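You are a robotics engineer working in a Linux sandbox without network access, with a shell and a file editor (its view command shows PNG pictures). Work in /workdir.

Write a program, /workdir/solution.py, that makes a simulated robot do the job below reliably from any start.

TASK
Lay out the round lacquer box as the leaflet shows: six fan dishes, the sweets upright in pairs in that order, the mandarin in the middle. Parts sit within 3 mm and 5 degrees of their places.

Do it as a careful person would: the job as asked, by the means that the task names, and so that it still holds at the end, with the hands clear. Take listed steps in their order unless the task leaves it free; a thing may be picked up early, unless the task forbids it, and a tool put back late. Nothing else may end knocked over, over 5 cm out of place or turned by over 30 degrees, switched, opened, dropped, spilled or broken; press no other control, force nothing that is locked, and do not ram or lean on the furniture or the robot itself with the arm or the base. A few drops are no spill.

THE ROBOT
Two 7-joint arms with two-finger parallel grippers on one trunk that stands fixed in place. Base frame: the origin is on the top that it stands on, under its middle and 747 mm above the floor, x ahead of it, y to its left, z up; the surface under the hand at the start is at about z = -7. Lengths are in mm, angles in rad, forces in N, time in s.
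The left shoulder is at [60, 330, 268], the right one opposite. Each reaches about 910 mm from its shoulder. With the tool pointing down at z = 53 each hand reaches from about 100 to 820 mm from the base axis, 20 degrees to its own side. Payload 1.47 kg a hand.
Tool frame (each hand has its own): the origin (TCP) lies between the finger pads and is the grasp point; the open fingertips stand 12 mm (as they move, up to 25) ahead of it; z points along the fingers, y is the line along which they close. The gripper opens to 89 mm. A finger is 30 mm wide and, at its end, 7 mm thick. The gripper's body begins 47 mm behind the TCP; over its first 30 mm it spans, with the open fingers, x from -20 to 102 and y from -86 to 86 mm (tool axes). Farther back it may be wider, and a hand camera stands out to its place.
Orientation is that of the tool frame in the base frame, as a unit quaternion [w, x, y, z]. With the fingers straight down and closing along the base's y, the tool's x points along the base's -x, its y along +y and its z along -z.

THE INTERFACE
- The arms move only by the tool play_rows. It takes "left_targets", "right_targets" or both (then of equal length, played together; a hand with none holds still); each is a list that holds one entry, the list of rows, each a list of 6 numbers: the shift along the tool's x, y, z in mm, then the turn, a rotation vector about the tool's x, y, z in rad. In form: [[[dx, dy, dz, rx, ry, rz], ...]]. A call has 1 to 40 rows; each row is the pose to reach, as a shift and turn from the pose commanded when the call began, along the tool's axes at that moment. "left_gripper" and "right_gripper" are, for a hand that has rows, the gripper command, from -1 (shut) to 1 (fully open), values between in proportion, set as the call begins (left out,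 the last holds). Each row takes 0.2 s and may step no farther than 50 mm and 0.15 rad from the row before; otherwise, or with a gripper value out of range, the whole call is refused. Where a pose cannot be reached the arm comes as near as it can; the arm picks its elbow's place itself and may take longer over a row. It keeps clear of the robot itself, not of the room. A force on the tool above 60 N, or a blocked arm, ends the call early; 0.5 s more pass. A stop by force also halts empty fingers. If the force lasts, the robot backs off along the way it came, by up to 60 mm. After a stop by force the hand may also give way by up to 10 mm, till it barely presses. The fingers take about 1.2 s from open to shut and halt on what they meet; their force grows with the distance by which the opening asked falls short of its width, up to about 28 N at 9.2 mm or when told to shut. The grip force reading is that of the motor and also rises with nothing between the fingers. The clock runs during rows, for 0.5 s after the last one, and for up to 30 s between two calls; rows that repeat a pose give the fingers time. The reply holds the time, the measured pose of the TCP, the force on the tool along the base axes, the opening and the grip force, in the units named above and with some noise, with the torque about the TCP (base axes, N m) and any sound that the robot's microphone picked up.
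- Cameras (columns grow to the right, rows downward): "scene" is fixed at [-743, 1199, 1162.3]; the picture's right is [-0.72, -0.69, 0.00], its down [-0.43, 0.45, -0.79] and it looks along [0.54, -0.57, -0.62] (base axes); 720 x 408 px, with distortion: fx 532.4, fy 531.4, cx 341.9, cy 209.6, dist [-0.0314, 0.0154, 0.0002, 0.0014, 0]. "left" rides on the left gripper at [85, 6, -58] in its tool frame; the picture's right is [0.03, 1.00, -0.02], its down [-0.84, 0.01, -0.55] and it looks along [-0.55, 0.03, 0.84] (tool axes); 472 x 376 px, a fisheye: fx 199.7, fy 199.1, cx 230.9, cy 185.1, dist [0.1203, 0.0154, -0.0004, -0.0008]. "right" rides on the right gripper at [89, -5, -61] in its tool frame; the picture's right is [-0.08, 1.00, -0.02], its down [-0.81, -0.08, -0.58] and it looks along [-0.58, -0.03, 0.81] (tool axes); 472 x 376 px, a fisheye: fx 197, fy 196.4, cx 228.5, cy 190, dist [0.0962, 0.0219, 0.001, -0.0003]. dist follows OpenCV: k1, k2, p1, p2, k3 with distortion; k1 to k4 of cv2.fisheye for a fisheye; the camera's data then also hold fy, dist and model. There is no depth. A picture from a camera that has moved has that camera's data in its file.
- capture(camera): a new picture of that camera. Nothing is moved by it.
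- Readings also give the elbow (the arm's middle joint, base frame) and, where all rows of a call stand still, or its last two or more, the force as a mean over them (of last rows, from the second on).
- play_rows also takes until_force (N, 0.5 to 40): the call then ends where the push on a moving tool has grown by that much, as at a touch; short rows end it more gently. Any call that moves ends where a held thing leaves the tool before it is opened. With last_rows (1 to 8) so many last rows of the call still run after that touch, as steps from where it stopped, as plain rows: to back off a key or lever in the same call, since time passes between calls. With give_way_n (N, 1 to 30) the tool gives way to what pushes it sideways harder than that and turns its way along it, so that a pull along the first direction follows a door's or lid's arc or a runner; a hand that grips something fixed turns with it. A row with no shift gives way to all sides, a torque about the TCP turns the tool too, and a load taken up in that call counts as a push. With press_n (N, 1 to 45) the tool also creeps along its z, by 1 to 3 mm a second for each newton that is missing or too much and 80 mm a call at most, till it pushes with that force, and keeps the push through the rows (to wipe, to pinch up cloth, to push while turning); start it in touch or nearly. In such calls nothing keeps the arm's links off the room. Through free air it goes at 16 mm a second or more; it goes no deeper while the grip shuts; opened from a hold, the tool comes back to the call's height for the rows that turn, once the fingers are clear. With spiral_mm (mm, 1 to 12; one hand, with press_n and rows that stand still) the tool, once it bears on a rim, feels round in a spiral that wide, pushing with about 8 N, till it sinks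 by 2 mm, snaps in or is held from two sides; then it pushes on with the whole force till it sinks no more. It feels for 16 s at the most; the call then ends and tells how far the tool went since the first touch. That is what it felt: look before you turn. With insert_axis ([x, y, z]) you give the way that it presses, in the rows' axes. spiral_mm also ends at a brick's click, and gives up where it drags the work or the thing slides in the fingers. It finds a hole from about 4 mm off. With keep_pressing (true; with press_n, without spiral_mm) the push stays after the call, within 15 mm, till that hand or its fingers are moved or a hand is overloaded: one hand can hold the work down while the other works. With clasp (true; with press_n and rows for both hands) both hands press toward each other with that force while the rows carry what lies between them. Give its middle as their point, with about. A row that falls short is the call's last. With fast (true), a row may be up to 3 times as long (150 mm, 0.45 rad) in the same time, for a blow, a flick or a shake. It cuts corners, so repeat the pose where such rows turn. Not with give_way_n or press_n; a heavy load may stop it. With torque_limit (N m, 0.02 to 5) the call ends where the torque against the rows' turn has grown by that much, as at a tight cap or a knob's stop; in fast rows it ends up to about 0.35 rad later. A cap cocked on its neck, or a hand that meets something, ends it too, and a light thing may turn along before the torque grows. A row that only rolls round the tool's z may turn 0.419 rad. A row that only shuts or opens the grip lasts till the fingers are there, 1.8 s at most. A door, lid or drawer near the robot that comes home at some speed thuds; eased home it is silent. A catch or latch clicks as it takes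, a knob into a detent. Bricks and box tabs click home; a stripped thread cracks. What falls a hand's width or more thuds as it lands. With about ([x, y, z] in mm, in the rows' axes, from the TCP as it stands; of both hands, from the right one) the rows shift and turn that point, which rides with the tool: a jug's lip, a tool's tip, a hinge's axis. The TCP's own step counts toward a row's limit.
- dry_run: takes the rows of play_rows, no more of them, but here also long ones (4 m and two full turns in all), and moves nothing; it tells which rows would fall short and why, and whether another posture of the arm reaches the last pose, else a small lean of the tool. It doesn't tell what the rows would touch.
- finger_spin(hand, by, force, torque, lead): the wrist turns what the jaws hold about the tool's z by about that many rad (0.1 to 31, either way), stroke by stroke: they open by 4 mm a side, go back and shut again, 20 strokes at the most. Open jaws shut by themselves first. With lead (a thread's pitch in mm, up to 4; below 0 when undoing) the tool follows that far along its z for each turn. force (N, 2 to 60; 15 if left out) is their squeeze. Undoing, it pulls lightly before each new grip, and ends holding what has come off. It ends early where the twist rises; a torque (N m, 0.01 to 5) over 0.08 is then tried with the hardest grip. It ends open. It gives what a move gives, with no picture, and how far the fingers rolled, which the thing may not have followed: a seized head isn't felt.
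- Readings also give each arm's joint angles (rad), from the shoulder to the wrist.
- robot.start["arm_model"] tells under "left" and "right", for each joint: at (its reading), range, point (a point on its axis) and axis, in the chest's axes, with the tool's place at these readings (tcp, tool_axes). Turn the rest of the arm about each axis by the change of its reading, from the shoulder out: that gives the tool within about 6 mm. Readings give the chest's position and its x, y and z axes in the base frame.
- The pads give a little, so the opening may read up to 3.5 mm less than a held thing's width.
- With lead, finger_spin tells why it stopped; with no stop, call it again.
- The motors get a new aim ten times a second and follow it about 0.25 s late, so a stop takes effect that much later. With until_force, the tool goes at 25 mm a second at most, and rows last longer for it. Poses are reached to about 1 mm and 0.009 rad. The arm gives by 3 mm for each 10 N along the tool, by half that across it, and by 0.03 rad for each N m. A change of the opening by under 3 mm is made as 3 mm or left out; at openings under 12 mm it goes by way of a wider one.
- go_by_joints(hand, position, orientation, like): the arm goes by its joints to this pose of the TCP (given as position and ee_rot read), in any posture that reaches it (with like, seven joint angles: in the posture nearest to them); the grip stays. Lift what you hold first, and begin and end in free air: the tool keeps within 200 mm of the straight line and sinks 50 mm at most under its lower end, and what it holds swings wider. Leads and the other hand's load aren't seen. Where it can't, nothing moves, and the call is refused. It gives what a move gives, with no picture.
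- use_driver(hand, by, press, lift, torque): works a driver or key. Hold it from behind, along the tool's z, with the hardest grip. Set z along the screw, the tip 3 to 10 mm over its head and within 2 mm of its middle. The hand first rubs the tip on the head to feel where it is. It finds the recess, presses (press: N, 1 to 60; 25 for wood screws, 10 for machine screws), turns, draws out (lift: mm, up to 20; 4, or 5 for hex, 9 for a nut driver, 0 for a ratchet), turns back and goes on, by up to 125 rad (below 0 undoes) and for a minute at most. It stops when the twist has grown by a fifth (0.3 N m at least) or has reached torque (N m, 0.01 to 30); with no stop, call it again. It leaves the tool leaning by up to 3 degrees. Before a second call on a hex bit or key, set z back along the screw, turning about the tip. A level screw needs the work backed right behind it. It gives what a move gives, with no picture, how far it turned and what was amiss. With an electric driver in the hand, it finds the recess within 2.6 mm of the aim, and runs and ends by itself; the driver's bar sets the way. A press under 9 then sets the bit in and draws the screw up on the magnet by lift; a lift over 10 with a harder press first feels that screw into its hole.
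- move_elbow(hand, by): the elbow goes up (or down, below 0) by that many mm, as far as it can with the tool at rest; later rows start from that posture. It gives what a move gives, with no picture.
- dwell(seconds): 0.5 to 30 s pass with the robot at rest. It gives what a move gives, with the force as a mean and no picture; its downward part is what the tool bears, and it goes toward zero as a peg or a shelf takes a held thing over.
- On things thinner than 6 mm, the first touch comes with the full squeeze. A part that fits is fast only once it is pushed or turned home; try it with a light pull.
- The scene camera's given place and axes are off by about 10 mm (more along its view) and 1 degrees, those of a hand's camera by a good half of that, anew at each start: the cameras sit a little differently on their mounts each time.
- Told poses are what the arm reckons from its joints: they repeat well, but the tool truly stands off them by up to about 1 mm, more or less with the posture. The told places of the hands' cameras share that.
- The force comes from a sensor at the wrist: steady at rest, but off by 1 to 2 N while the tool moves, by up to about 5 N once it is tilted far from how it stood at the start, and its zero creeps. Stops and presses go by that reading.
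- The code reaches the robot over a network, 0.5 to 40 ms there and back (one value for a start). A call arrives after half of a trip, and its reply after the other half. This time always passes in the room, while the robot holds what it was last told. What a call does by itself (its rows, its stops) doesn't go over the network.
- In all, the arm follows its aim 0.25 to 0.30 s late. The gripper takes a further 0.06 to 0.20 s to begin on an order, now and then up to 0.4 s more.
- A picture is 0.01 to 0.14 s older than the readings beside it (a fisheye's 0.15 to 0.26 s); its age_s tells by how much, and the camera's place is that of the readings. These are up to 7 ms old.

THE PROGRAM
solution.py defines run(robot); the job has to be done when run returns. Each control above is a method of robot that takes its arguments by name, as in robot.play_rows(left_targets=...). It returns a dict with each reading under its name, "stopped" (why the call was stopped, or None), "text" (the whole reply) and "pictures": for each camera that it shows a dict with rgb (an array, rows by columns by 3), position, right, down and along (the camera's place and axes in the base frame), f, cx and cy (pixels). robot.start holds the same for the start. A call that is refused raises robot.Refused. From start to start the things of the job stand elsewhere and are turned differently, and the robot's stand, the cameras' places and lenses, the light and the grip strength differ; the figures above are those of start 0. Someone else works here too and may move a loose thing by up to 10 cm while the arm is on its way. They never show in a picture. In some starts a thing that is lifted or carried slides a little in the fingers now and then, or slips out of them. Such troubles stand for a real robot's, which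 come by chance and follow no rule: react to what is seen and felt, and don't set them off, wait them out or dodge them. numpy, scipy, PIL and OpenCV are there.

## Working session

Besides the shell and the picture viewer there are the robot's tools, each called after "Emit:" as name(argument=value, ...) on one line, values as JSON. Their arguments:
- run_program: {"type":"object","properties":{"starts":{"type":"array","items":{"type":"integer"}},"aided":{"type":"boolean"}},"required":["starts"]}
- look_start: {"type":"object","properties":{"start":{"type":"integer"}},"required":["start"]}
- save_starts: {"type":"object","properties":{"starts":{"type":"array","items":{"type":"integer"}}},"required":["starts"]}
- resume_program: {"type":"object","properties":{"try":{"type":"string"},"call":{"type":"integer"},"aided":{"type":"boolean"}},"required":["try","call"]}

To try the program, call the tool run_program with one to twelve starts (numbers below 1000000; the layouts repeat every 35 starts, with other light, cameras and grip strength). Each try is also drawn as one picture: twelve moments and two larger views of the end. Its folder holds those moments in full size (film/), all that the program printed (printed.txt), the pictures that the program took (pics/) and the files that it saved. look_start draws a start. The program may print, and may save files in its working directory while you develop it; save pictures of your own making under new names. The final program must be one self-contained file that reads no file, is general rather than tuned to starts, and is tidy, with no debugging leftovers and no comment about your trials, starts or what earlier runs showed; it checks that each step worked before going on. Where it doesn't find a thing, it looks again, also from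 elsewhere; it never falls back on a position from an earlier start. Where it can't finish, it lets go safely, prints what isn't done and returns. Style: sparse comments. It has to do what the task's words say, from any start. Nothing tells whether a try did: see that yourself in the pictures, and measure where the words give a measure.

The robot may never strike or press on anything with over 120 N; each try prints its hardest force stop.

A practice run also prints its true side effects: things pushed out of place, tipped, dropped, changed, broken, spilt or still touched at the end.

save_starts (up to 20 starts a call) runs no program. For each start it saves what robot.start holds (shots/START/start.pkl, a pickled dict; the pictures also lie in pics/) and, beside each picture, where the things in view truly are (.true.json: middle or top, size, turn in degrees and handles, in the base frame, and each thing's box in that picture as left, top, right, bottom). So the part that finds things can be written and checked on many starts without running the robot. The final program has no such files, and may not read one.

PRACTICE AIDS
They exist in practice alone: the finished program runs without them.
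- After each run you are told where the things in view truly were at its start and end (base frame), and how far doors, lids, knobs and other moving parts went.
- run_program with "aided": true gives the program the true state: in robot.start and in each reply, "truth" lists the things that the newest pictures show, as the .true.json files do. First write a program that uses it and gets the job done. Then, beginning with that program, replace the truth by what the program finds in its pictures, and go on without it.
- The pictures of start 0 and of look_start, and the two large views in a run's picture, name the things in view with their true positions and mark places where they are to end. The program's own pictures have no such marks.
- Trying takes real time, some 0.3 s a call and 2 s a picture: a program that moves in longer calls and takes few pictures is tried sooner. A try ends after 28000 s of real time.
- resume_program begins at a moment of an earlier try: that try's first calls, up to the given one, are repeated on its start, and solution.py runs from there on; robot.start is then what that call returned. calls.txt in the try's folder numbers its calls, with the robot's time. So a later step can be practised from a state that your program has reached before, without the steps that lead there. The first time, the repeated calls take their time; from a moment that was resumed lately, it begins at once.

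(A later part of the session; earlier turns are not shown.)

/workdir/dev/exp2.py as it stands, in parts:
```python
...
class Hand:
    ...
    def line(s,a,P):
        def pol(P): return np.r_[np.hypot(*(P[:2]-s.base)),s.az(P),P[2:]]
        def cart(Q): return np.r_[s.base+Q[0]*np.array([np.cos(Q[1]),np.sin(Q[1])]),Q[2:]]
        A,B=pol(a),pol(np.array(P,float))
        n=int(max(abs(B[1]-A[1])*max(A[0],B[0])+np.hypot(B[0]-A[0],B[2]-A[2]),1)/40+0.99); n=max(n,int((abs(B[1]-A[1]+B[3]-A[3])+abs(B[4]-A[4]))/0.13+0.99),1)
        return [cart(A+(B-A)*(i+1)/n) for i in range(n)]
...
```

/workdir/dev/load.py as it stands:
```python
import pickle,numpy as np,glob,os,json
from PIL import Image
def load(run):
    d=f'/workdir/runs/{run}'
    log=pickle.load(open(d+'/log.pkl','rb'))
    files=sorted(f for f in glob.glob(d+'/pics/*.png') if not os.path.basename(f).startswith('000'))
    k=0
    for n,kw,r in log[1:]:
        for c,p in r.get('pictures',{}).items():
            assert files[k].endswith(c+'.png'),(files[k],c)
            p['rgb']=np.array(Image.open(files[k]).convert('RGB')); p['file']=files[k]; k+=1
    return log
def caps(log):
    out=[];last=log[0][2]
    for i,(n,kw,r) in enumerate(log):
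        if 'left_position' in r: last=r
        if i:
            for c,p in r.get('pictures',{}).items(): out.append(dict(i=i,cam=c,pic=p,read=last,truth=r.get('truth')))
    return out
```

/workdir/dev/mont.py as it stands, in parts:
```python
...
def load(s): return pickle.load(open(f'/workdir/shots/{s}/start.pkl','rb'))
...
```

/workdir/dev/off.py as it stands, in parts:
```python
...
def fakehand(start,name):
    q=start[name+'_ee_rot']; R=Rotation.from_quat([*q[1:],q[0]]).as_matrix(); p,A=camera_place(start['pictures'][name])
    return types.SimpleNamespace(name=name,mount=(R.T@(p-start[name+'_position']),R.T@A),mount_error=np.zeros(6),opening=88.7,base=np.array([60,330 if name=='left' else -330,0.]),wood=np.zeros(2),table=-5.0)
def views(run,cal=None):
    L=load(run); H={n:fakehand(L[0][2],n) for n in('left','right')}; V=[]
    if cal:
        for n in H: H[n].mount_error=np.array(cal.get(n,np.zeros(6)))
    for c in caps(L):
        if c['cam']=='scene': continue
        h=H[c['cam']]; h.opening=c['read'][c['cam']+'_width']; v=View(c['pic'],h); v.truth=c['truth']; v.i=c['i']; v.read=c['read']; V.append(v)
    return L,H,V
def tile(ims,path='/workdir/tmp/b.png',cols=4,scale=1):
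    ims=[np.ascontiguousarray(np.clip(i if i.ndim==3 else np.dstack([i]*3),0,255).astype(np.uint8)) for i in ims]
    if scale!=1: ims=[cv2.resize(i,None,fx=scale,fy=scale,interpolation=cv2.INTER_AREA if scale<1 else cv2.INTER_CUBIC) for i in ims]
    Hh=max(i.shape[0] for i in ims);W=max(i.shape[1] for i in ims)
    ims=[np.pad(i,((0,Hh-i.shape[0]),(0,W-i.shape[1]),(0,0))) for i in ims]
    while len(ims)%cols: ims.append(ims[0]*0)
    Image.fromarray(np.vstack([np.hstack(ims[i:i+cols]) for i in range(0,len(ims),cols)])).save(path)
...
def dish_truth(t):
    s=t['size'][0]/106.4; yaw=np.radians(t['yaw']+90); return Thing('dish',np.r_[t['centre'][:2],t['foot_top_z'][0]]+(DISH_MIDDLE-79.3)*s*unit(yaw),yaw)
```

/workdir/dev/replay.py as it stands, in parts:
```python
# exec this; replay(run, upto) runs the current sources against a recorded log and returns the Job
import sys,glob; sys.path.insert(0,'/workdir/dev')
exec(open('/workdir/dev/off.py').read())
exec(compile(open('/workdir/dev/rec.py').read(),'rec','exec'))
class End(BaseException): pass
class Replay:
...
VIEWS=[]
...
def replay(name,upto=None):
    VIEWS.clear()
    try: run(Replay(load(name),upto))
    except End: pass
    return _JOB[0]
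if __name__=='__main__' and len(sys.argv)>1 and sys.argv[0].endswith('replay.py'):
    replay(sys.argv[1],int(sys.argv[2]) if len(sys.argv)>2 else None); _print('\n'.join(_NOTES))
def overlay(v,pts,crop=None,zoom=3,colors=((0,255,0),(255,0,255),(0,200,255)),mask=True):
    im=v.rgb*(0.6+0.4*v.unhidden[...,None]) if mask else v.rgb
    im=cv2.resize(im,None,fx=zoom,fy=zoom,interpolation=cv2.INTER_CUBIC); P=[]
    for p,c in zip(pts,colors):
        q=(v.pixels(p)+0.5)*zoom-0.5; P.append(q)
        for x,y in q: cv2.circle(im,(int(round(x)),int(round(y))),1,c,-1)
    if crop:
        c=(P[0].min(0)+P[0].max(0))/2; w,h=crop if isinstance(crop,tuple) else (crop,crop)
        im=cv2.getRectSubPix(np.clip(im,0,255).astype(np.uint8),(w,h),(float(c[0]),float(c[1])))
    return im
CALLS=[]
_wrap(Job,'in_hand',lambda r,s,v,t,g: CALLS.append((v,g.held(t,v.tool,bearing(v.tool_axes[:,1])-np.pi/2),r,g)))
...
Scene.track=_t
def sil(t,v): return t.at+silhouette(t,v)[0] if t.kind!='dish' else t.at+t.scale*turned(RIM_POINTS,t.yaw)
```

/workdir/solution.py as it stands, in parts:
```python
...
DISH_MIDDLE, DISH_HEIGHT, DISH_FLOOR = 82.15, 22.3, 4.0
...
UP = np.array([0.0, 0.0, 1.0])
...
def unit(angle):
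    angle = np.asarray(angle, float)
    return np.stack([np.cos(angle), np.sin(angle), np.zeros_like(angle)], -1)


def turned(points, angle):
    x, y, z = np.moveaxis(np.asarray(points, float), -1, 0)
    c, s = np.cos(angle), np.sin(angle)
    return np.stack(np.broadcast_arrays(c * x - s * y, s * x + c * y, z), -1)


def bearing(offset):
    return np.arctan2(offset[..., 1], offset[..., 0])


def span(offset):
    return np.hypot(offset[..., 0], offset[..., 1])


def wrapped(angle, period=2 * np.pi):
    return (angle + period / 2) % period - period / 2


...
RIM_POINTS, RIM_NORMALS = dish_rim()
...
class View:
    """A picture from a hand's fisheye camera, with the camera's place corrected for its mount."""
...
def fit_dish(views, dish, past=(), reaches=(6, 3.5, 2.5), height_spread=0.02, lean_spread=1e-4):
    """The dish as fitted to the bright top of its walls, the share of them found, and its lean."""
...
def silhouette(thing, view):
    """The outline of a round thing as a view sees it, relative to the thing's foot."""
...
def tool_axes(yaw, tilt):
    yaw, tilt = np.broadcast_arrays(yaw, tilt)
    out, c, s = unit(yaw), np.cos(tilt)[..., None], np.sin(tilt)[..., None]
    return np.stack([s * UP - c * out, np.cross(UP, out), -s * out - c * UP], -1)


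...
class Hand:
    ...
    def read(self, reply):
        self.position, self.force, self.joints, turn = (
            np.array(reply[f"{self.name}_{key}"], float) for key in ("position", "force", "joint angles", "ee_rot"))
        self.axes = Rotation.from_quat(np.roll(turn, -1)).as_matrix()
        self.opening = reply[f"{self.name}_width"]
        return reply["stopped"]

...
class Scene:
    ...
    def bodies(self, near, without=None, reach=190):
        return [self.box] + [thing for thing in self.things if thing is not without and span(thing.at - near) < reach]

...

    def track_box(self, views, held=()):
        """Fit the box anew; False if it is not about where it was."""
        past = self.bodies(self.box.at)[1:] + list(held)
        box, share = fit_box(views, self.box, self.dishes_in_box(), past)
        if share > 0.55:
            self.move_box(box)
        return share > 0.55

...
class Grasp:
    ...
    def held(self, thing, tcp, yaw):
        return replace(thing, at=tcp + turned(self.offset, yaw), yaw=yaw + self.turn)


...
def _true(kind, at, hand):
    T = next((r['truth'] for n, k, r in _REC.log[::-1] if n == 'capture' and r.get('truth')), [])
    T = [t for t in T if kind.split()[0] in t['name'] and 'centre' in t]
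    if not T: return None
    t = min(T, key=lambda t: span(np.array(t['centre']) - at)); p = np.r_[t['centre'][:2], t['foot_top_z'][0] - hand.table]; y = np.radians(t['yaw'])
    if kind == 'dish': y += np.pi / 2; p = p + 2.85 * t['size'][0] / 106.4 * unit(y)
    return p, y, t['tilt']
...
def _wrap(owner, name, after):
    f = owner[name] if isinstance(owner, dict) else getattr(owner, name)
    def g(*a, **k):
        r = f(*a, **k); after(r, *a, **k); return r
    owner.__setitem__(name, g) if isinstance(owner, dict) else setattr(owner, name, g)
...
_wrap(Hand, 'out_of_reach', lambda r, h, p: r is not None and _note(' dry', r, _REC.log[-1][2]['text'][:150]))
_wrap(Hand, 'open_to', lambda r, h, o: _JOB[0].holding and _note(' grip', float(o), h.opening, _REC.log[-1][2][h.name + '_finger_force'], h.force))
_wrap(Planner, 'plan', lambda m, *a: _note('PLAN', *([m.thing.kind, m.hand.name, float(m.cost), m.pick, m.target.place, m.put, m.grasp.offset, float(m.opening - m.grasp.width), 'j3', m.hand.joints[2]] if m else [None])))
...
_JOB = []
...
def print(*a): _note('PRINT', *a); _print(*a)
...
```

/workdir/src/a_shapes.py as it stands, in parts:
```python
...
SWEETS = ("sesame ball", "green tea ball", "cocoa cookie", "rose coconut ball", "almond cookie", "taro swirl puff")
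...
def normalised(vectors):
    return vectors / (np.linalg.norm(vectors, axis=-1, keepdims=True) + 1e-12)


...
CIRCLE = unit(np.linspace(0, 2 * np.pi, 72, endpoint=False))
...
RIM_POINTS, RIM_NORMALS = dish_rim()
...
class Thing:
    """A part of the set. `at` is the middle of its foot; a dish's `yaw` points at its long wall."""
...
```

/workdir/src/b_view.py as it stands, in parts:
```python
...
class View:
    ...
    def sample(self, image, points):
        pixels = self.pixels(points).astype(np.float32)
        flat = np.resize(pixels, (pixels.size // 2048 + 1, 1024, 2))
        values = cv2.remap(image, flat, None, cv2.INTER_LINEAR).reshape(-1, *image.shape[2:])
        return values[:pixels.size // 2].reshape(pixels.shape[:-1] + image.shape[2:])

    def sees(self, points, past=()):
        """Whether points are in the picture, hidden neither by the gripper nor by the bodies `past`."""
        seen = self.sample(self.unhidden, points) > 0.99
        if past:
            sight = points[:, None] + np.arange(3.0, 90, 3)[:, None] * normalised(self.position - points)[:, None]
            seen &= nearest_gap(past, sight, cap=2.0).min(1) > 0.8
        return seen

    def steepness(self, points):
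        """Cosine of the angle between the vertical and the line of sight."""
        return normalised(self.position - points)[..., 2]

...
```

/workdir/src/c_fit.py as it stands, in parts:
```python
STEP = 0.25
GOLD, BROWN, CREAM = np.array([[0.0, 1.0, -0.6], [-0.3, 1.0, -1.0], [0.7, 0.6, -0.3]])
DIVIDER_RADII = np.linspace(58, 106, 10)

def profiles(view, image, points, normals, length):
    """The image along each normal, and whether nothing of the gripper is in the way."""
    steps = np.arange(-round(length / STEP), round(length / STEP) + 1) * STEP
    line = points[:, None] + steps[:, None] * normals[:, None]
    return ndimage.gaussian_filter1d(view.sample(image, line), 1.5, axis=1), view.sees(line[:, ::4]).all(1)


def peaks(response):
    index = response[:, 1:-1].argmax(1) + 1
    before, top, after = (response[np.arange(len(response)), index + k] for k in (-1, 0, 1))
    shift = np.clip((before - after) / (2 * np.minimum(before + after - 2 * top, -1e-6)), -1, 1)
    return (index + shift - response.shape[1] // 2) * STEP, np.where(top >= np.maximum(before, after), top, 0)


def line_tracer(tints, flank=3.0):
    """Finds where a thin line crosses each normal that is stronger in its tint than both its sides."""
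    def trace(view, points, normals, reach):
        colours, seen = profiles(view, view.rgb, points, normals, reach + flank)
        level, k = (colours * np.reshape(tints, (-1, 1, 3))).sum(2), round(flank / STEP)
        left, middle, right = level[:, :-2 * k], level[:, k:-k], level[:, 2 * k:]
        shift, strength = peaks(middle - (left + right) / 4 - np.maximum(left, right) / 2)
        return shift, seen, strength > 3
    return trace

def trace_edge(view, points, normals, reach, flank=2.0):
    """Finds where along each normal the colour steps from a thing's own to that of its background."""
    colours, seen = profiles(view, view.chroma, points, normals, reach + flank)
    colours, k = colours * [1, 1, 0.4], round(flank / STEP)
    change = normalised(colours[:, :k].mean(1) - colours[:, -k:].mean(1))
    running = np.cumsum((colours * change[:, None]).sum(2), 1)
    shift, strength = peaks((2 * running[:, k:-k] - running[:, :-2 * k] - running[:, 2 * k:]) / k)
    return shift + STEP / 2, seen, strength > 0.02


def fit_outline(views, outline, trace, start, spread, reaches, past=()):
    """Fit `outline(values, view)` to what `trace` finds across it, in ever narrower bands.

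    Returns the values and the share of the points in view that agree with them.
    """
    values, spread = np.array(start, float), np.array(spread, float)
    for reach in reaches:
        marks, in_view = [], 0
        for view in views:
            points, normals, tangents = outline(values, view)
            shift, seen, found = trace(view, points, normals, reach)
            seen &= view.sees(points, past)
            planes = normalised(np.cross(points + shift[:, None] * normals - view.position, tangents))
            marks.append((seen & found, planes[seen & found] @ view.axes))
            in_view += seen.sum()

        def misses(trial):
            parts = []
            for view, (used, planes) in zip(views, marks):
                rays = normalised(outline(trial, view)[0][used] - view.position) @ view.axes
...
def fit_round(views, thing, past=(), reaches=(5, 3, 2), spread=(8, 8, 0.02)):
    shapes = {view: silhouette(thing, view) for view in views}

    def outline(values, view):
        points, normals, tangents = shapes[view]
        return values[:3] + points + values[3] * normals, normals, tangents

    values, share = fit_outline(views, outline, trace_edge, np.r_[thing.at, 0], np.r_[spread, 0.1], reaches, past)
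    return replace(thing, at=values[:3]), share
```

View /workdir/tmp/b.png

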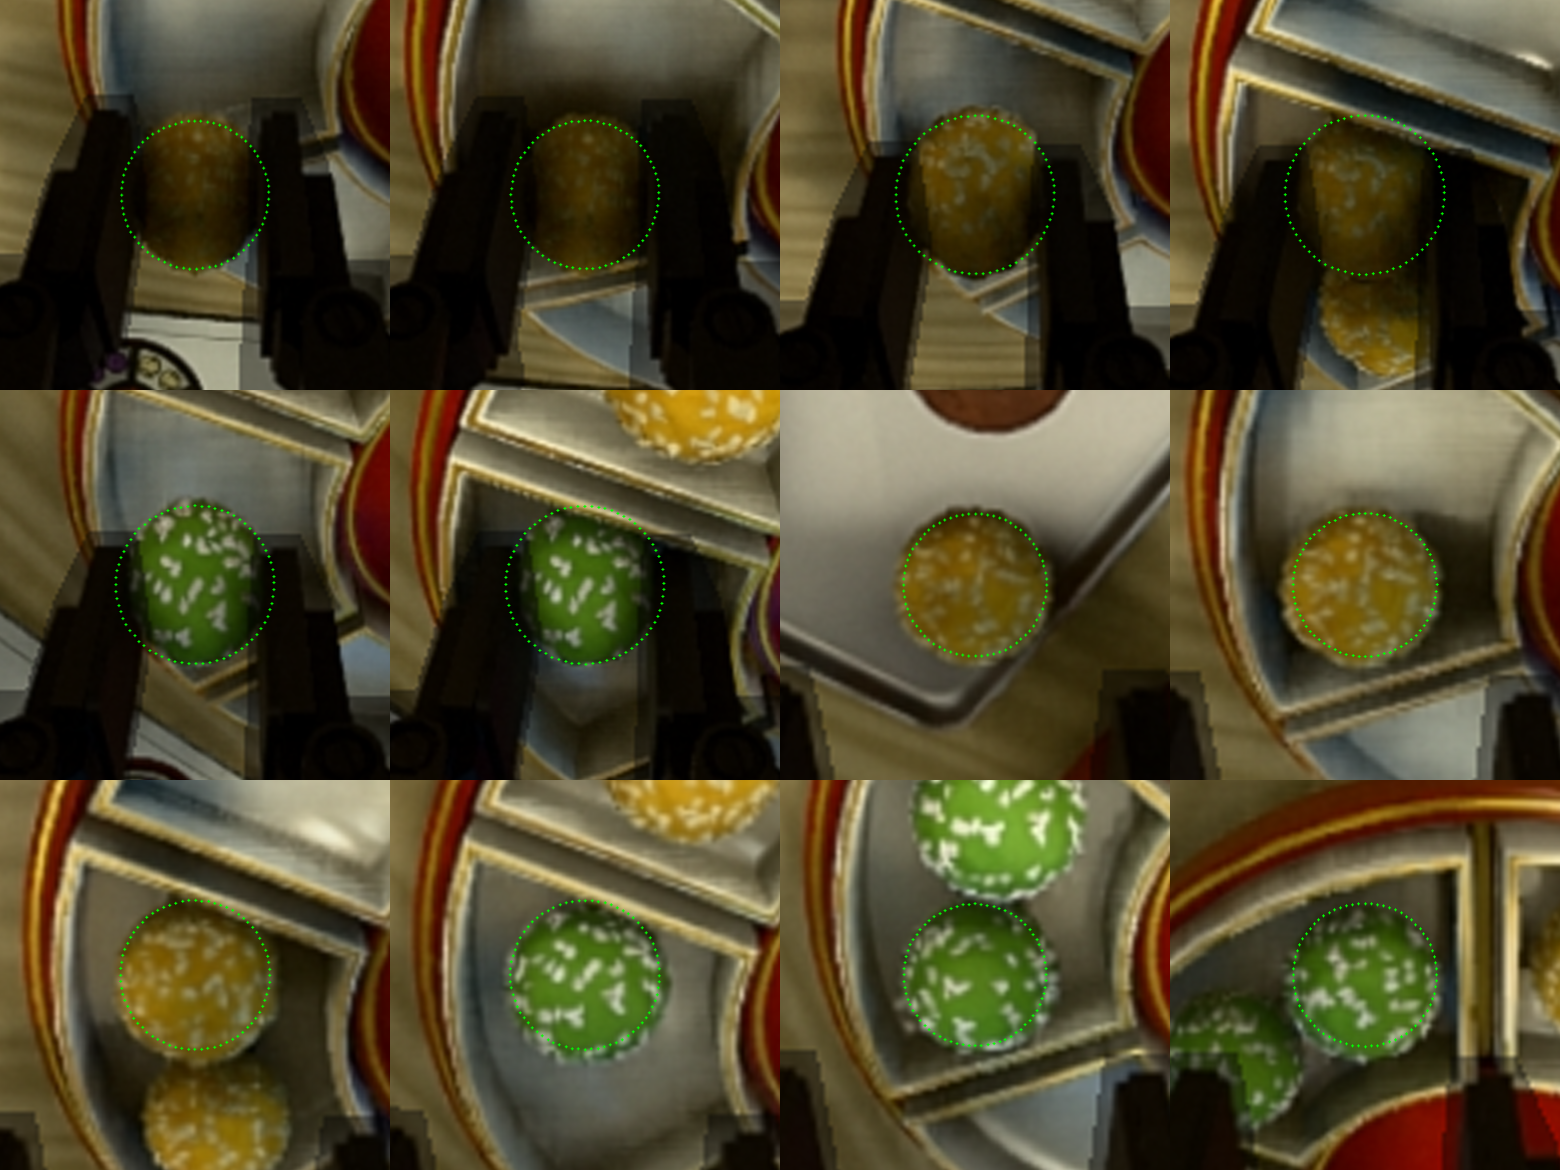

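```bash
cd /workdir && W=330 ./nt 015_start16 | grep "detect dish" | head -2; ./nt 015_start16 195 240 | cut -c1-130; echo; ./nt 015_start12 60 | grep -n "PRINT\|PLAN" | cut -c1-100 | head -32
```

```text
65/p18 detect dish (array([345. , 4.7, 0.]), 700) unseen ddssggccrraattm ['d0.67E[-0.9 -1.8 0.5] 0.0deg', 'd0.58E[-3.3 1.4 0.5] 0.3deg', 'd0.47E[-1.7 1.3 0.5] -0.1deg', 'd0.41E[-1.2 0.6 0.5] 1.5deg']
189/p38 detect dish (array([344.9, 7. , -0.3]), 750) unseen ['d0.47E[-1.9 -0.3 0.5] 0.3deg', 'd0.38E[3.3 -14. -7.5] -12.6deg']
198/p39 track dish True 0.94 0.00 E[-0.5 0.2 0.5] 0.3deg
200/p39 lower 0.20 [-0.2 -0.3 0.1] None
201/p39 grip 46.81 57.60 26.70 [-0.3 -0.7 1.8]
207/p40 in_hand 0.80 0.00 [-0.6 0.3 -0.1] E[0.3 1.3 0.7] -0.4deg
207/p40 box True 0.80 E[-1.1 0.5 -0.] 0.5deg
209/p40 lower 0.12 [-0.1 -0.3 -0.2] None
211/p40 lower 2.52 [-0.3 -0.2 0.] stop4
212/p40 grip 63.81 64.40 0.10 [-0.4 -0.1 -0.3]
216/p41 box True 0.84 E[-1.2 0.8 -0.1] 0.5deg
216/p41 track dish True 0.96 0.00 E[-0.4 0.6 -0.6] 0.9deg
216/p41 MISS [0.2]
217/p41 PLAN dish right 6.96 [419.8 12.1 33.9 4. 0.] (0,) [326.1 -67. 41.1 2.1 0.] [0. 1. -34.3] 3.00 j3 -0.17
220/p42 track dish True 0.58 0.00 E[9.8 -13.5 -7.8] -12.6deg
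220/p42 track dish True 0.97 0.00 E[-0.1 0.5 -0.6] -0.4deg
220/p42 track dish True 0.98 0.00 E[-0.4 0.5 -0.6] 0.5deg
223/p42 lower 15.16 [-0.3 -0.5 0.2] stop3
223/p42 PRINT Trying again: the fingers met something beside the dish
225/p42 dry [347.8 81.8 206.9 2.8 0.1] left hand would fall short: row 6, 7, 8, 9, 10, 11, 12, 13, 14, 15 (row 6: the arm would me
226/p42 PLAN dish right 6.70 [427.4 13.2 33.9 0.9 0.] (0,) [326.1 -67. 41.1 5.3 0.] [0. -1. -34.3] 3.00 j3 -0.25
231/p43 track dish False 0.22 0.00 E[9.8 -13.5 -7.8] -12.6deg
231/p43 PRINT Trying again: the dish is not where it was
236/p45 detect dish (array([428.4, 13.3, -0.3]), 170) unseen ['d0.25E[-11.8 -6.2 -7.5] 8.2deg']
237/p45 PLAN dish right 5.70 [273.3 85.9 36.9 2.7 0.] (0,) [296.6 -84.3 43.8 5. 0.] [18.5 27.9 -36.9] 14.00 j3 -0.13
240/p46 track dish False 0.22 0.00 E[-11.8 -6.2 -7.5] 8.2deg
240/p46 PRINT Trying again: the dish is not where it was

3:67/p20 PLAN dish right 0.07 [146.9 -61.1 34.4 5.9 0.] (3,) [332.6 -52.9 42.5 5.7 0.] [0. 1.1 -34.4
16:94/p23 PLAN dish right 0.16 [414.4 129.1 34.4 3.7 0.] (2,) [412. -78.8 42.9 4.8 0.] [0. 1.1 -34.4
22:102/p25 PRINT Trying again: the dish is not in the fingers
24:109/p27 PLAN dish right 0.12 [409.3 129.5 34.4 3.9 0.] (2,) [412. -78.8 42.9 4.8 0.] [0. 1.1 -34.
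36:132/p30 PLAN dish right 0.13 [154.9 127.6 34.4 3.8 0.] (4,) [273.5 -108.6 43.4 3.6 0.] [0. -1.1 -
48:159/p33 PLAN dish right 0.17 [294.2 64.6 34.4 2.9 0.] (5,) [288.9 -188.5 43.1 4.9 0.] [0. -1.1 -3
64:208/p35 PRINT Trying again: the dish does not go into its cell
66:217/p35 PLAN dish right 0.14 [295. 64.5 34.4 2.9 0.] (5,) [288.9 -188. 42.9 4.9 0.] [0. -1.1 -34.
80:244/p38 PLAN dish left 0.47 [537.3 207.1 34.4 4.5 0.] (1,) [430.4 -162.7 42.9 5.3 0.] [0. 1.1 -34
92:273/p41 PLAN dish left 0.30 [423.6 263.5 34.4 1.9 0.] (0,) [369.1 -217.1 42. 4.4 0.] [0. 1.1 -34.
113:305/p44 PLAN sesame ball left 4.21 [294.3 -457.3 38.7 3.1 0.7] (0, 1) [382. -216.1 45.5 4.7 0.7]
121:319/p46 PRINT Trying again: the sesame ball is not in the fingers
125:328/p48 PLAN sesame ball right 1.99 [230.2 -481.5 38.5 4.4 0.2] (0, -1) [352.3 -221.6 45.3 2.8 0
128:337/p49 PRINT Trying again: the fingers met something beside the sesame ball
129:339/p49 PLAN sesame ball right 1.18 [232.1 -476.9 37.6 4.9 0.] (0, -1) [356.6 -221.3 44.3 2.9 0.
132:344/p50 PRINT Trying again: the fingers met something beside the sesame ball
133:346/p50 PLAN sesame ball right 1.20 [235.3 -482.5 37.6 3.9 0.] (0, -1) [356.6 -221.3 44.3 2.9 0.
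149:380/p56 PLAN sesame ball right 6.81 [349.6 -217.2 45.3 3.9 0.] (0, -1) [356.7 -222.3 45.3 2.8 0.
154:386/p57 PRINT Trying again: the fingers met something beside the sesame ball
155:388/p57 PLAN sesame ball right 4.90 [353.3 -227.9 45.3 2.8 0.] (0, -1) [356.8 -222.3 45.3 2.8 0.
160:394/p58 PRINT Trying again: the fingers met something beside the sesame ball
161:396/p58 PLAN sesame ball right 5.71 [354.5 -226. 45.3 5.9 0.] (0, -1) [357.2 -222.3 45.3 6. 0.] 
166:402/p59 PRINT Trying again: the fingers met something beside the sesame ball
168:422/p65 PRINT Trying again: the arm fell short
170:424/p65 PRINT Trying again: the arm fell short
172:445/p71 PRINT Trying again: stop5 the force on the tool passed its limit at 62 N (the readings a
175:469/p79 PLAN None
177:490/p85 PRINT Trying again: the arm fell short
179:493/p85 PRINT Trying again: the arm fell short
181:512/p91 PRINT Trying again: the arm fell short
182:513/p91 PRINT Giving up: a sesame ball could not be placed
184:515/p91 PRINT Traceback (most recent call last):
```

View /workdir/runs/015_start12/film.png

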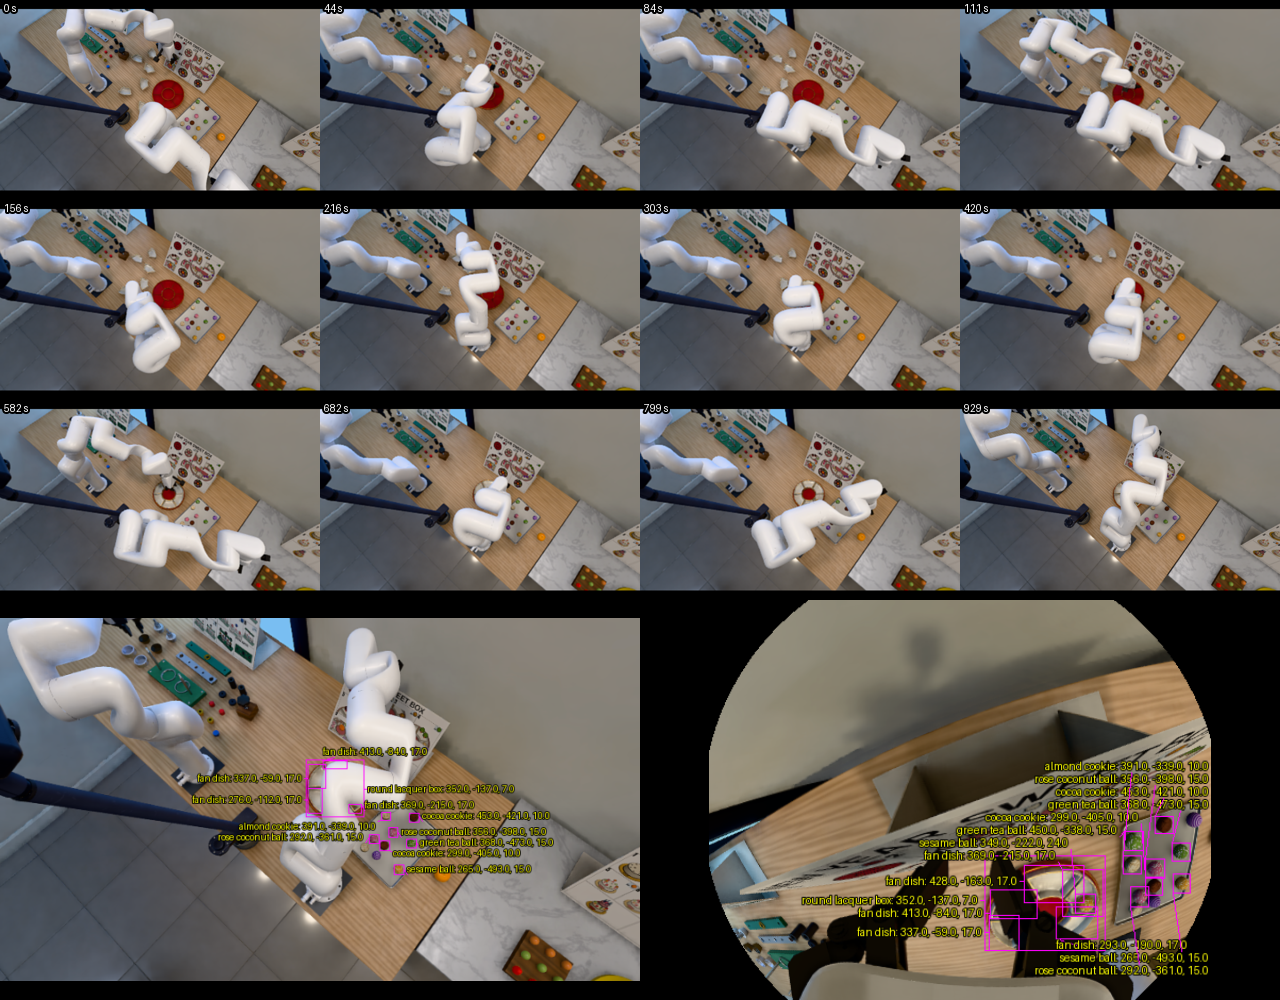

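```bash
cd /workdir && mkdir -p data && cat > dev/dump.py <<'EOF'
# dump.py RUN : replays the run's own solution.py and stores what the fits were given
import sys,pickle,copy,types,re
sys.path.insert(0,'/workdir/dev'); from load import *
name=sys.argv[1]
exec(compile(open(f'/workdir/runs/{name}/solution.py').read(),'sol','exec'))
src=open('/workdir/dev/replay.py').read()
exec(src[src.index('class End'):src.index("if __name__")])
D=dict(hand=[],track=[],box=[],detect=[],grip=[])
def d(t): return None if t is None else dict(vars(t),cls=type(t).__name__,at=t.at.copy())
ix=lambda V:[VIEWS.index(v) for v in V]
def before(owner,n,fn):
    f=getattr(owner,n)
    def g(*a,**k):
        e=fn(*a,**k); r=f(*a,**k); e and e(r); return r
    setattr(owner,n,g)
def tr(s,V,t,*a):
    e=dict(v=ix(V),was=d(t),past=[d(b) for b in s.bodies(t.at,t,130)],true=_true(t.kind,t.at,V[0].hand),white=s.white,box=d(s.box),id=id(t)); D['track'].append(e)
    return lambda r:e.update(now=d(t),ok=r)
def bx(s,V,held=()):
    e=dict(v=ix(V),was=d(s.box),things=[d(b) for b in s.bodies(s.box.at) if isinstance(b,Thing)],held=[d(h) for h in held],true=_true('lacquer',s.box.at,V[0].hand)); D['box'].append(e)
    return lambda r:e.update(now=d(s.box),ok=r)
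def ih(s,v,t,g,*a):
    x=g.held(t,v.tool,bearing(v.tool_axes[:,1])-np.pi/2)
    e=dict(v=ix([v]),was=d(x),grasp=vars(g),grip=D['grip'][-1],past=[d(b) for b in s.scene.bodies(x.at,t,130)],true=_true(t.kind,x.at,v.hand),white=s.scene.white); D['hand'].append(e)
    return lambda r:e.update(now=d(r))
def dt(s,V,kind,around,reach): D['detect'].append(dict(v=ix(V),kind=kind,around=around,reach=reach,box=d(s.box),things=[d(t) for t in s.things],white=s.white))
def op(h,o):
    m=_JOB[0].holding
    if m and o==m.grasp.tight: return lambda r:D['grip'].append(dict(tcp=h.position-h.table*UP,axes=h.axes,thing=d(m.thing),width=h.opening,force=_REC.log[-1][2][h.name+'_finger_force']))
before(Scene,'track',tr); before(Scene,'track_box',bx); before(Job,'in_hand',ih); before(Scene,'detect',dt); before(Hand,'open_to',op)
_wrap(Hand,'look',lambda r,h:setattr(r,'i',_REC._r.i))
_print=lambda *a:0
J=replay(name)
D['views']=[dict(i=v.i,hand=v.hand.name,opening=v.opening) for v in VIEWS]
D['hands']={h.name:{k:getattr(h,k) for k in('name','mount','mount_error','table','wood','base','side')} for h in J.hands}
pickle.dump(D,open(f'/workdir/data/{name}.pkl','wb')); sys.stdout.write(f"{name} {len(VIEWS)} views {len(D['track'])} tracks\n")
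EOF
cat >> dev/off.py <<'EOF'
def obj(d):
    if d is None: return None
    d=dict(d); return globals()[d.pop('cls')](**d)
def dataset(name):
    D=pickle.load(open(f'/workdir/data/{name}.pkl','rb')); L=load(name); H={n:types.SimpleNamespace(**h) for n,h in D['hands'].items()}; V=[]
    for v in D['views']:
        h=H[v['hand']]; h.opening=v['opening']; r=L[v['i']][2]; w=View(r['pictures'][h.name],h); w.truth=r.get('truth'); w.i=v['i']; V.append(w)
    for k in('hand','track','box','detect'):
        for e in D[k]:
            e['n']=e['v'][0]+1; e['v']=[V[i] for i in e['v']]
            for f in('was','now','box'):
                if f in e: e[f]=obj(e[f])
            for f in('past','things','held'):
                if f in e: e[f]=[obj(x) for x in e[f]]
        D[k]=[types.SimpleNamespace(**e) for e in D[k]]
    D['views']=V; D['log']=L; D['hands']=H
    return types.SimpleNamespace(**D)
EOF
python - <<'EOF'
s=open('/workdir/dev/replay.py').read()
a=s.index('def overlay'); b=s.index('CALLS=[]')
open('/workdir/dev/off.py','a').write(s[a:b]+"def sil(t,v): return t.at+silhouette(t,v)[0] if t.kind!='dish' else t.at+t.scale*turned(RIM_POINTS,t.yaw)\n")
open('/workdir/dev/replay.py','w').write(s[:a])
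EOF
(python dev/dump.py 015_start0 & python dev/dump.py 015_start12; python dev/dump.py 015_start16; wait)
cat > tmp/a.py <<'EOF'
exec(open('/workdir/dev/off.py').read())
DS=[dataset(f'015_start{s}') for s in (0,12,16)]
_p=profiles
for tint in ([.7,.6,-.3],[.8,.7,-1.0],[.6,.6,-1.0],[.5,.5,-1.]):
  for sg in (1.5,3,4):
    CREAM=np.array(tint)
    def profiles(view,image,points,normals,length):
        a,b=_p(view,image,points,normals,length); return (ndimage.gaussian_filter1d(a,np.sqrt(sg**2-1.5**2),axis=1) if sg>1.5 else a),b
    o=f'{tint} {sg} '; E=[];T=[];P=[]
    for D in DS:
        for e in D.hand:
            if e.was.kind!='dish' or e.now is None: continue
            v=e.v[0]; f,sh,_=fit_dish(e.v,e.was,reaches=(4,2.5)); g=e.grip; t=obj(g['thing'])
            apex=(f.at-f.scale*DISH_MIDDLE*unit(f.yaw)-v.tool)@v.tool_axes; mid=(f.at-e.was.at)@v.tool_axes
            E.append([apex[0],mid[1],mid[0]-((t.at-g['tcp'])@g['axes'])[0]+((e.was.at-v.tool)@v.tool_axes)[0],sh])
        for e in D.track:
            if e.was.kind!='dish' or not e.ok or span(e.now.at-e.true[0])>4: continue
            f,sh,_=fit_dish(e.v,e.was,e.past,reaches=(5,3,2.5)); (P if e.was.place else T).append([*((f.at-e.true[0])@e.v[0].tool_axes)[:2],np.degrees(wrapped(f.yaw-e.true[1])),sh])
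    print(o,'hand',np.mean(E,0),np.std(E,0),'loose',np.mean(T,0),np.std(T,0)[:3],'placed',np.std(P,0)[:3],np.mean(P,0)[3].round(2))
EOF
python tmp/a.py | sed -E 's/ +/ /g'
```

```text
015_start0 91 views 53 tracks
015_start12 91 views 31 tracks
015_start16 67 views 22 tracks
[0.7, 0.6, -0.3] 1.5 hand [1.34 0.69 0.84 0.75] [3.4 0.68 0.48 0.11] loose [0.38 0.17 0.15 0.95] [0.7 0.47 0.48] placed [0.55 0.54 0.49] 0.97
[0.7, 0.6, -0.3] 3 hand [1.97 0.49 0.97 0.75] [3.71 0.85 0.49 0.13] loose [0.43 0.15 0.16 0.94] [0.67 0.48 0.48] placed [0.54 0.54 0.5 ] 0.97
[0.7, 0.6, -0.3] 4 hand [2.32 0.54 1.1 0.72] [3.88 0.97 0.53 0.14] loose [0.45 0.15 0.18 0.93] [0.68 0.48 0.49] placed [0.55 0.56 0.51] 0.97
[0.8, 0.7, -1.0] 1.5 hand [-0.48 0.24 0.23 0.71] [2.68 0.62 0.39 0.19] loose [0.06 0.14 0.17 0.89] [0.74 0.47 0.49] placed [0.53 0.57 0.51] 0.94
[0.8, 0.7, -1.0] 3 hand [-0.3 0.2 0.32 0.7 ] [2.72 0.6 0.38 0.19] loose [0.08 0.11 0.16 0.86] [0.76 0.47 0.53] placed [0.55 0.59 0.51] 0.94
[0.8, 0.7, -1.0] 4 hand [-0.17 0.16 0.39 0.68] [2.78 0.64 0.39 0.19] loose [0.09 0.07 0.11 0.84] [0.8 0.46 0.57] placed [0.59 0.61 0.52] 0.93
[0.6, 0.6, -1.0] 1.5 hand [-0.66 0.13 0.07 0.72] [2.61 0.62 0.34 0.17] loose [-0.04 0.11 0.14 0.85] [0.73 0.5 0.55] placed [0.53 0.63 0.55] 0.89
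[0.6, 0.6, -1.0] 3 hand [-0.53 0.12 0.11 0.71] [2.67 0.69 0.36 0.16] loose [-0.02 0.08 0.12 0.81] [0.77 0.53 0.6 ] placed [0.57 0.65 0.56] 0.87
[0.6, 0.6, -1.0] 4 hand [-0.44 0.11 0.16 0.69] [2.73 0.79 0.38 0.16] loose [-0.02 0.06 0.12 0.77] [0.82 0.59 0.68] placed [0.61 0.69 0.58] 0.85
[0.5, 0.5, -1.0] 1.5 hand [-0.86 0.04 -0.04 0.73] [2.52 0.65 0.34 0.15] loose [-0.08 0.11 0.16 0.78] [0.72 0.59 0.68] placed [0.55 0.75 0.62] 0.77
[0.5, 0.5, -1.0] 3 hand [-0.85 0.01 -0.05 0.71] [2.6 0.78 0.36 0.14] loose [-0.09 0.07 0.13 0.72] [0.79 0.65 0.76] placed [0.59 0.77 0.63] 0.74
[0.5, 0.5, -1.0] 4 hand [-0.79 -0.02 -0.05 0.68] [2.63 0.92 0.41 0.14] loose [-0.09 0.02 0.09 0.67] [0.87 0.72 0.86] placed [0.63 0.8 0.65] 0.71
```

```bash
cd /workdir && python - <<'EOF'
p='/workdir/src/b_view.py'; s=open(p).read()
s=s.replace('''        seen = self.sample(self.unhidden, points) > 0.99
''','''        between_fingers = (np.abs((points - self.tool) @ self.tool_axes) < [60, self.opening / 2 - 0.5, 60]).all(-1)
        seen = (self.sample(self.unhidden, points) > 0.99) | between_fingers & (self.opening > 15)
''')
open(p,'w').write(s)
p='/workdir/src/c_fit.py'; s=open(p).read()
s=s.replace('''    """The image along each normal, and whether nothing of the gripper is in the way."""''','''    """The image along each normal."""''')
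s=s.replace(", 1.5, axis=1), view.sees(line[:, ::4]).all(1)",", 1.5, axis=1)")
s=s.replace("colours, seen = profiles","colours = profiles").replace("return shift, seen, strength > 3","return shift, True, strength > 3")
s=s.replace('''    return shift + STEP / 2, seen,''','''    seen = view.sees(points + np.linspace(-1, 1, 5)[:, None, None] * (reach + flank) * normals).all(0)
    return shift + STEP / 2, seen,''')
s=s.replace("seen &= view.sees(points, past)","seen = seen & view.sees(points, past)")
s=s.replace("[0.7, 0.6, -0.3]]","[0.8, 0.7, -0.9]]")
open(p,'w').write(s)
EOF
cat > tmp/a.py <<'EOF'
exec(open('/workdir/dev/off.py').read())
DS=[dataset(f'015_start{s}') for s in (0,12,16)]; ims=[]
for D in DS:
    for e in D.hand:
        if e.was.kind!='dish': continue
        v=e.v[0]; o=f'{e.n} {v.hand.name[0]}'
        for kw in({},dict(height_spread=1.,lean_spread=.03)):
            f,sh,lean=fit_dish(e.v,e.was,reaches=(4,2.5,2),**kw)
            o+=f' | {(f.at-e.was.at)@v.tool_axes} {np.degrees(f.yaw-e.was.yaw):5.1f} {sh:.2f} l{np.degrees(lean):.1f}'
        print(o,'true',(e.true[0]-e.was.at)@v.tool_axes,e.true[2])
        if e.n in(25,34,35) and D is not DS[2]:
            P=sil(e.was,v);N=turned(RIM_NORMALS,e.was.yaw); s,_,ok=line_tracer(CREAM)(v,P,N,3)
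            ims.append(overlay(v,[P,(P+s[:,None]*N)[ok]],(430,500),mask=False))
tile(ims[1:],cols=3)
EOF
python tmp/a.py | sed -E 's/ +/ /g'
```

```text
22 l | [0.14 0.69 0. ] -0.2 0.71 l0.0 | [-3.35 0.88 0.85] 2.4 0.84 l3.9 true [-0.87 0.21 0.62] 0
25 l | [0.23 0.97 0. ] 0.4 0.73 l0.0 | [-1.99 0.26 0.18] 1.0 0.82 l2.9 true [-0.05 -0.06 0.67] 0
28 l | [0.6 0.39 0. ] 0.4 0.96 l0.0 | [0.36 0.51 0.16] 0.4 0.96 l0.5 true [ 0.36 -0.22 0.47] 0
31 l | [0.22 0.64 0.01] -0.6 0.86 l0.0 | [-0.01 0.31 0.81] -0.8 0.89 l0.6 true [-0.55 -0.38 0.94] 0
34 l | [ 0.81 0.94 -0.01] 0.5 0.57 l0.0 | [ 0.71 1.56 -1.19] 0.2 0.77 l2.4 true [-0.17 0.34 0.92] 0
36 l | [0.41 0.89 0. ] 0.1 0.60 l0.0 | [ 1.14 1.54 -1.45] -0.4 0.82 l1.8 true [0.15 0.01 1.32] 0
39 l | [ 0.48 -0.23 0.18] 0.7 0.76 l0.0 | [-1. -1.28 0.82] 0.6 0.84 l4.3 true [-0.97 -0.92 1.31] 0
22 r | [-0.1 0.08 0. ] -1.0 0.58 l0.0 | [-3.4 0.95 -0.42] -1.4 0.73 l4.7 true [-0.72 0.43 0.52] 0
25 r | [-0.04 -0.51 -0. ] -3.3 0.22 l0.0 | [-7.13 -1.2 -0.23] -6.7 0.25 l9.9 true [ 1.44 -6.31 47.05] 0
29 r | [0.5 0.01 0. ] 0.4 0.68 l0.0 | [-1.33 0.27 0.13] 0.0 0.89 l2.2 true [0.67 0.86 0.13] 0
32 r | [-0.02 0.54 -0.01] 0.3 0.69 l0.0 | [-0.07 0.51 -0.92] 0.2 0.84 l0.8 true [ 0.35 -0.14 -0.09] 0
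35 r | [ 1.38 0.19 -0.01] 0.5 0.59 l0.0 | [ 1.51 -0.18 -1.18] 0.2 0.75 l1.3 true [0.17 0.01 0.79] 0
37 r | [ 0.73 0.99 -0. ] 2.3 0.65 l0.0 | [ 1.51 -0.37 -1.42] 0.8 0.77 l1.7 true [0.24 0.16 0.63] 0
40 l | [ 0.4 -0.14 -0.01] 0.7 0.95 l0.0 | [ 0.64 0.04 -0.38] 0.7 0.95 l0.6 true [-0.07 -0.2 0.46] 0
43 l | [0.1 0.08 0. ] -0.4 0.90 l0.0 | [-0.09 0.06 0.21] -0.4 0.90 l0.1 true [-1.16 0.53 0.82] 0
22 r | [0.02 0.35 0. ] 0.0 0.93 l0.0 | [-0.49 0.47 0.41] 0.0 0.95 l0.7 true [-0.98 0.26 0.96] 0
25 r | [-0.55 0.75 -0. ] -1.0 0.86 l0.0 | [-1.04 0.65 0.48] -1.0 0.86 l0.5 true [-1.63 0.78 1.25] 0
28 l | [-0.03 0.19 -0. ] 1.6 0.65 l0.0 | [-1.57 -0.72 -1.85] 1.6 0.93 l4.7 true [-0.13 0.18 -0.53] 0
31 l | [ 0.1 0.09 -0. ] 1.4 0.54 l0.0 | [-1.8 0.56 -0.36] 2.3 0.73 l3.4 true [-0.76 -0.03 0.64] 0
40 r | [-1.04 0.02 -0.21] 0.7 0.91 l0.0 | [-1.2 0.16 -0.04] 0.8 0.94 l0.8 true [-1.83 -0.42 0.37] 0
```

View /workdir/tmp/b.png

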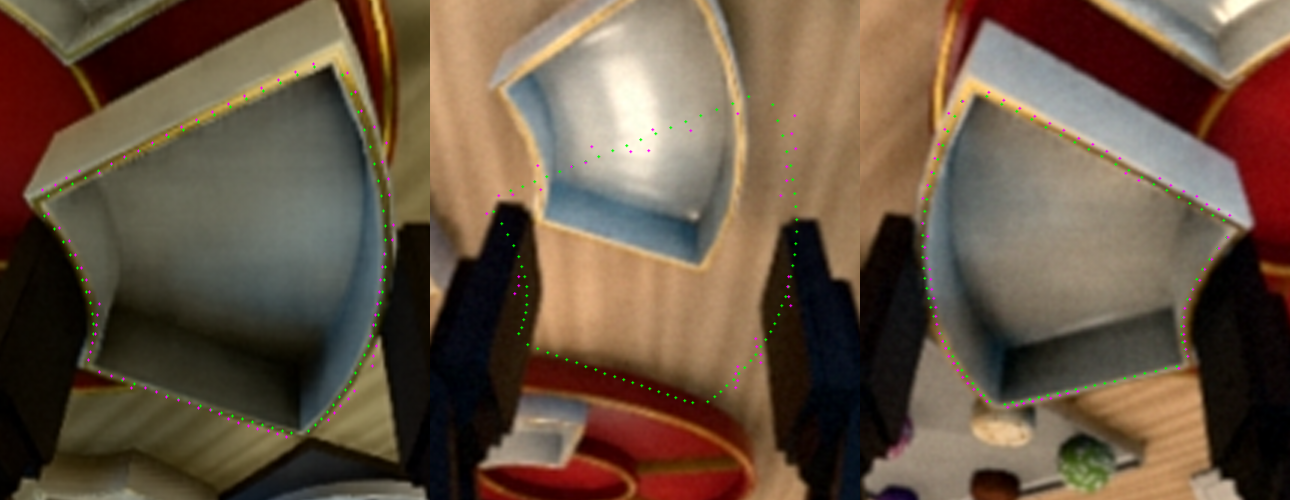

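```bash
cd /workdir && ./nt 015_start12 97 103 | cut -c1-150; python - <<'EOF'
p='/workdir/src/c_fit.py'; s=open(p).read()
a=s.index('def trace_edge'); b=s.index('def fit_outline')
s=s[:a]+'''def trace_edge(view, points, normals, reach, flank=2.5):
    """Finds where round a closed outline the colour steps from a thing's own to that of its background."""
    colours = profiles(view, view.chroma, points, normals, reach + flank)
    seen = view.sees(points + np.linspace(-1, 1, 5)[:, None, None] * (reach + flank) * normals).all(0)
    k, weights = round(flank / STEP), seen[:, None, None] + 1e-6
    colours, weights = (ndimage.gaussian_filter1d(a, SMOOTH, axis=0, mode="wrap") for a in (colours * weights, weights))
    colours = colours / weights * [1, 1, LUM]
    change = normalised(colours[:, :k].mean(1) - colours[:, -k:].mean(1))
    running = np.cumsum((colours * change[:, None]).sum(2), 1)
    shift, strength = peaks((2 * running[:, k:-k] - running[:, :-2 * k] - running[:, 2 * k:]) / k)
    return shift + STEP / 2, seen, strength > 0.02


'''+s[b:]
s=s.replace("np.r_[spread, 0.1], reaches, past)\n","np.r_[spread, RSP], reaches, past)\n    global LASTR; LASTR = values[3]\n")
s=s.replace("STEP = 0.25\n","STEP = 0.25\nSMOOTH, LUM, RSP = 1.5, 0.4, 0.1\n")
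open(p,'w').write(s)
EOF
cat > tmp/r.py <<'EOF'
exec(open('/workdir/dev/off.py').read())
def samples(D,maxd=200):
    s=D.box[0].was.scale; S=[]
    for v in D.views[18:]:
        T=[t for t in v.truth if t['name'] in SWEETS]
        TH=[Thing(t['name'],np.r_[t['centre'][:2],t['foot_top_z'][0]-v.hand.table+.5],s) for t in T]
        DI=[Thing('dish',np.r_[t['centre'][:2],t['foot_top_z'][0]-v.hand.table+.5]+2.85*s*unit(np.radians(t['yaw']+90)),s,np.radians(t['yaw']+90)) for t in v.truth if 'dish' in t['name']]
        for th,t in zip(TH,T):
            z=min((4.5*s,12*s),key=lambda z:abs(z-th.at[2]))
            if abs(z-th.at[2])>2 or t['tilt'] or np.linalg.norm(v.tool-th.at)<50: continue
            th.at[2]=z
            if np.linalg.norm(v.position-th.at)<maxd and v.steepness(th.at)>.7 and v.sees(th.at+20*CIRCLE+12*UP).all(): S.append((v,th,[o for o in TH+DI if o is not th and span(o.at-th.at)<100]))
    return S
if __name__=='__main__':
  DS=[dataset(f'015_start{s}') for s in (0,12)]
  S=[x for D in DS for x in samples(D)]; print(len(S))
  for SMOOTH,LUM,RSP in((1.5,.4,2),(1.5,.15,2),(3,.4,2)):
    print(SMOOTH,LUM)
    R={}
    for v,th,past in S:
        f,sh=fit_round([v],th,past); R.setdefault((th.kind[:5],th.at[2]>8),[]).append([*((f.at-th.at)@v.tool_axes)[:2],LASTR,sh])
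    for k in sorted(R): print('  ',k[0],'dish' if k[1] else 'tray',len(R[k]),np.mean(R[k],0),np.std(R[k],0)[:3],np.min(R[k],0)[3].round(2))
EOF
python tmp/r.py
```

```text
97/p24 track dish True 0.96 0.00 E[0.3 -1. -0.5] -0.2deg
99/p24 lower -0.39 [0.1 0. -0.1] None
100/p24 grip 51.22 61.10 25.60 [0. -0.2 0.2]
101/p24 STOP stop5 the held thing left the tool; the commanded pose is now the measured one [0.1 -0.2 -0.2]
102/p25 in_hand 0.22 11.80 None None
102/p25 PRINT Trying again: the dish is not in the fingers
92
1.5 0.4
   almon tray 2 [-0.52  0.93 -0.64  0.97] [0.47 0.31 0.11] 0.94
   cocoa tray 7 [ 0.59  0.26 -1.24  1.  ] [0.67 0.3  0.18] 1.0
   green tray 9 [-0.02  0.3  -0.14  0.71] [0.46 1.47 0.63] 0.53
   green dish 22 [-0.2  -0.6   0.04  0.64] [0.96 1.29 0.73] 0.47
   rose  tray 4 [1.5  0.87 0.82 0.96] [0.23 0.36 0.22] 0.92
   sesam tray 9 [0.68 0.29 0.79 0.87] [0.48 0.27 0.2 ] 0.69
   sesam dish 39 [ 0.46 -0.38  0.82  0.76] [0.87 0.76 0.62] 0.56
1.5 0.15
   almon tray 2 [-0.51  0.98 -0.77  0.98] [0.27 0.07 0.15] 0.96
   cocoa tray 7 [ 0.58  0.21 -1.4   1.  ] [0.66 0.3  0.2 ] 1.0
   green tray 9 [-0.01  0.34 -0.17  0.71] [0.47 1.48 0.63] 0.53
   green dish 22 [ 0.2  -0.46 -0.42  0.65] [0.96 1.34 0.85] 0.5
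   rose  tray 4 [1.52 0.85 0.72 0.96] [0.22 0.4  0.23] 0.9
   sesam tray 9 [0.67 0.24 0.7  0.89] [0.51 0.27 0.23] 0.74
   sesam dish 39 [ 0.69 -0.48  0.47  0.73] [1.19 0.81 0.75] 0.47
3 0.4
   almon tray 2 [-0.5   0.86 -0.61  1.  ] [0.5  0.4  0.14] 1.0
   cocoa tray 7 [ 0.59  0.26 -1.24  1.  ] [0.67 0.3  0.18] 1.0
   green tray 9 [-0.1   0.42  0.08  0.82] [0.79 1.11 0.65] 0.64
   green dish 22 [-0.3  -0.78 -0.07  0.77] [0.97 1.39 0.73] 0.62
   rose  tray 4 [1.51 0.83 0.81 1.  ] [0.2  0.39 0.19] 1.0
   sesam tray 9 [0.72 0.3  0.76 0.93] [0.56 0.29 0.2 ] 0.76
   sesam dish 39 [ 0.48 -0.39  0.77  0.86] [0.74 0.81 0.48] 0.53
```

```bash
cd /workdir && cat > tmp/a.py <<'EOF'
exec(open('/workdir/tmp/r.py').read().split("if __name__")[0])
DS=[dataset(f'015_start{s}') for s in (0,12)]
S=[x for D in DS for x in samples(D)]; ims=[]
for kind,idx in(('cocoa',(0,1,3,6)),('almond',(0,)),('rose',(0,)),('green',(0,2,3))):
    K=[x for x in S if kind in x[1].kind]
    for i in idx:
        v,th,_=K[i]; ims.append(overlay(v,[sil(th,v)[::2]],(300,300),zoom=5))
e=[e for e in DS[0].track if 'taro' in e.was.kind][0]; ims.append(overlay(e.v[0],[sil(e.now,e.v[0])[::2]],(300,300),zoom=5))
tile(ims,cols=5)
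EOF
python tmp/a.py
```

```text
(no output)
```

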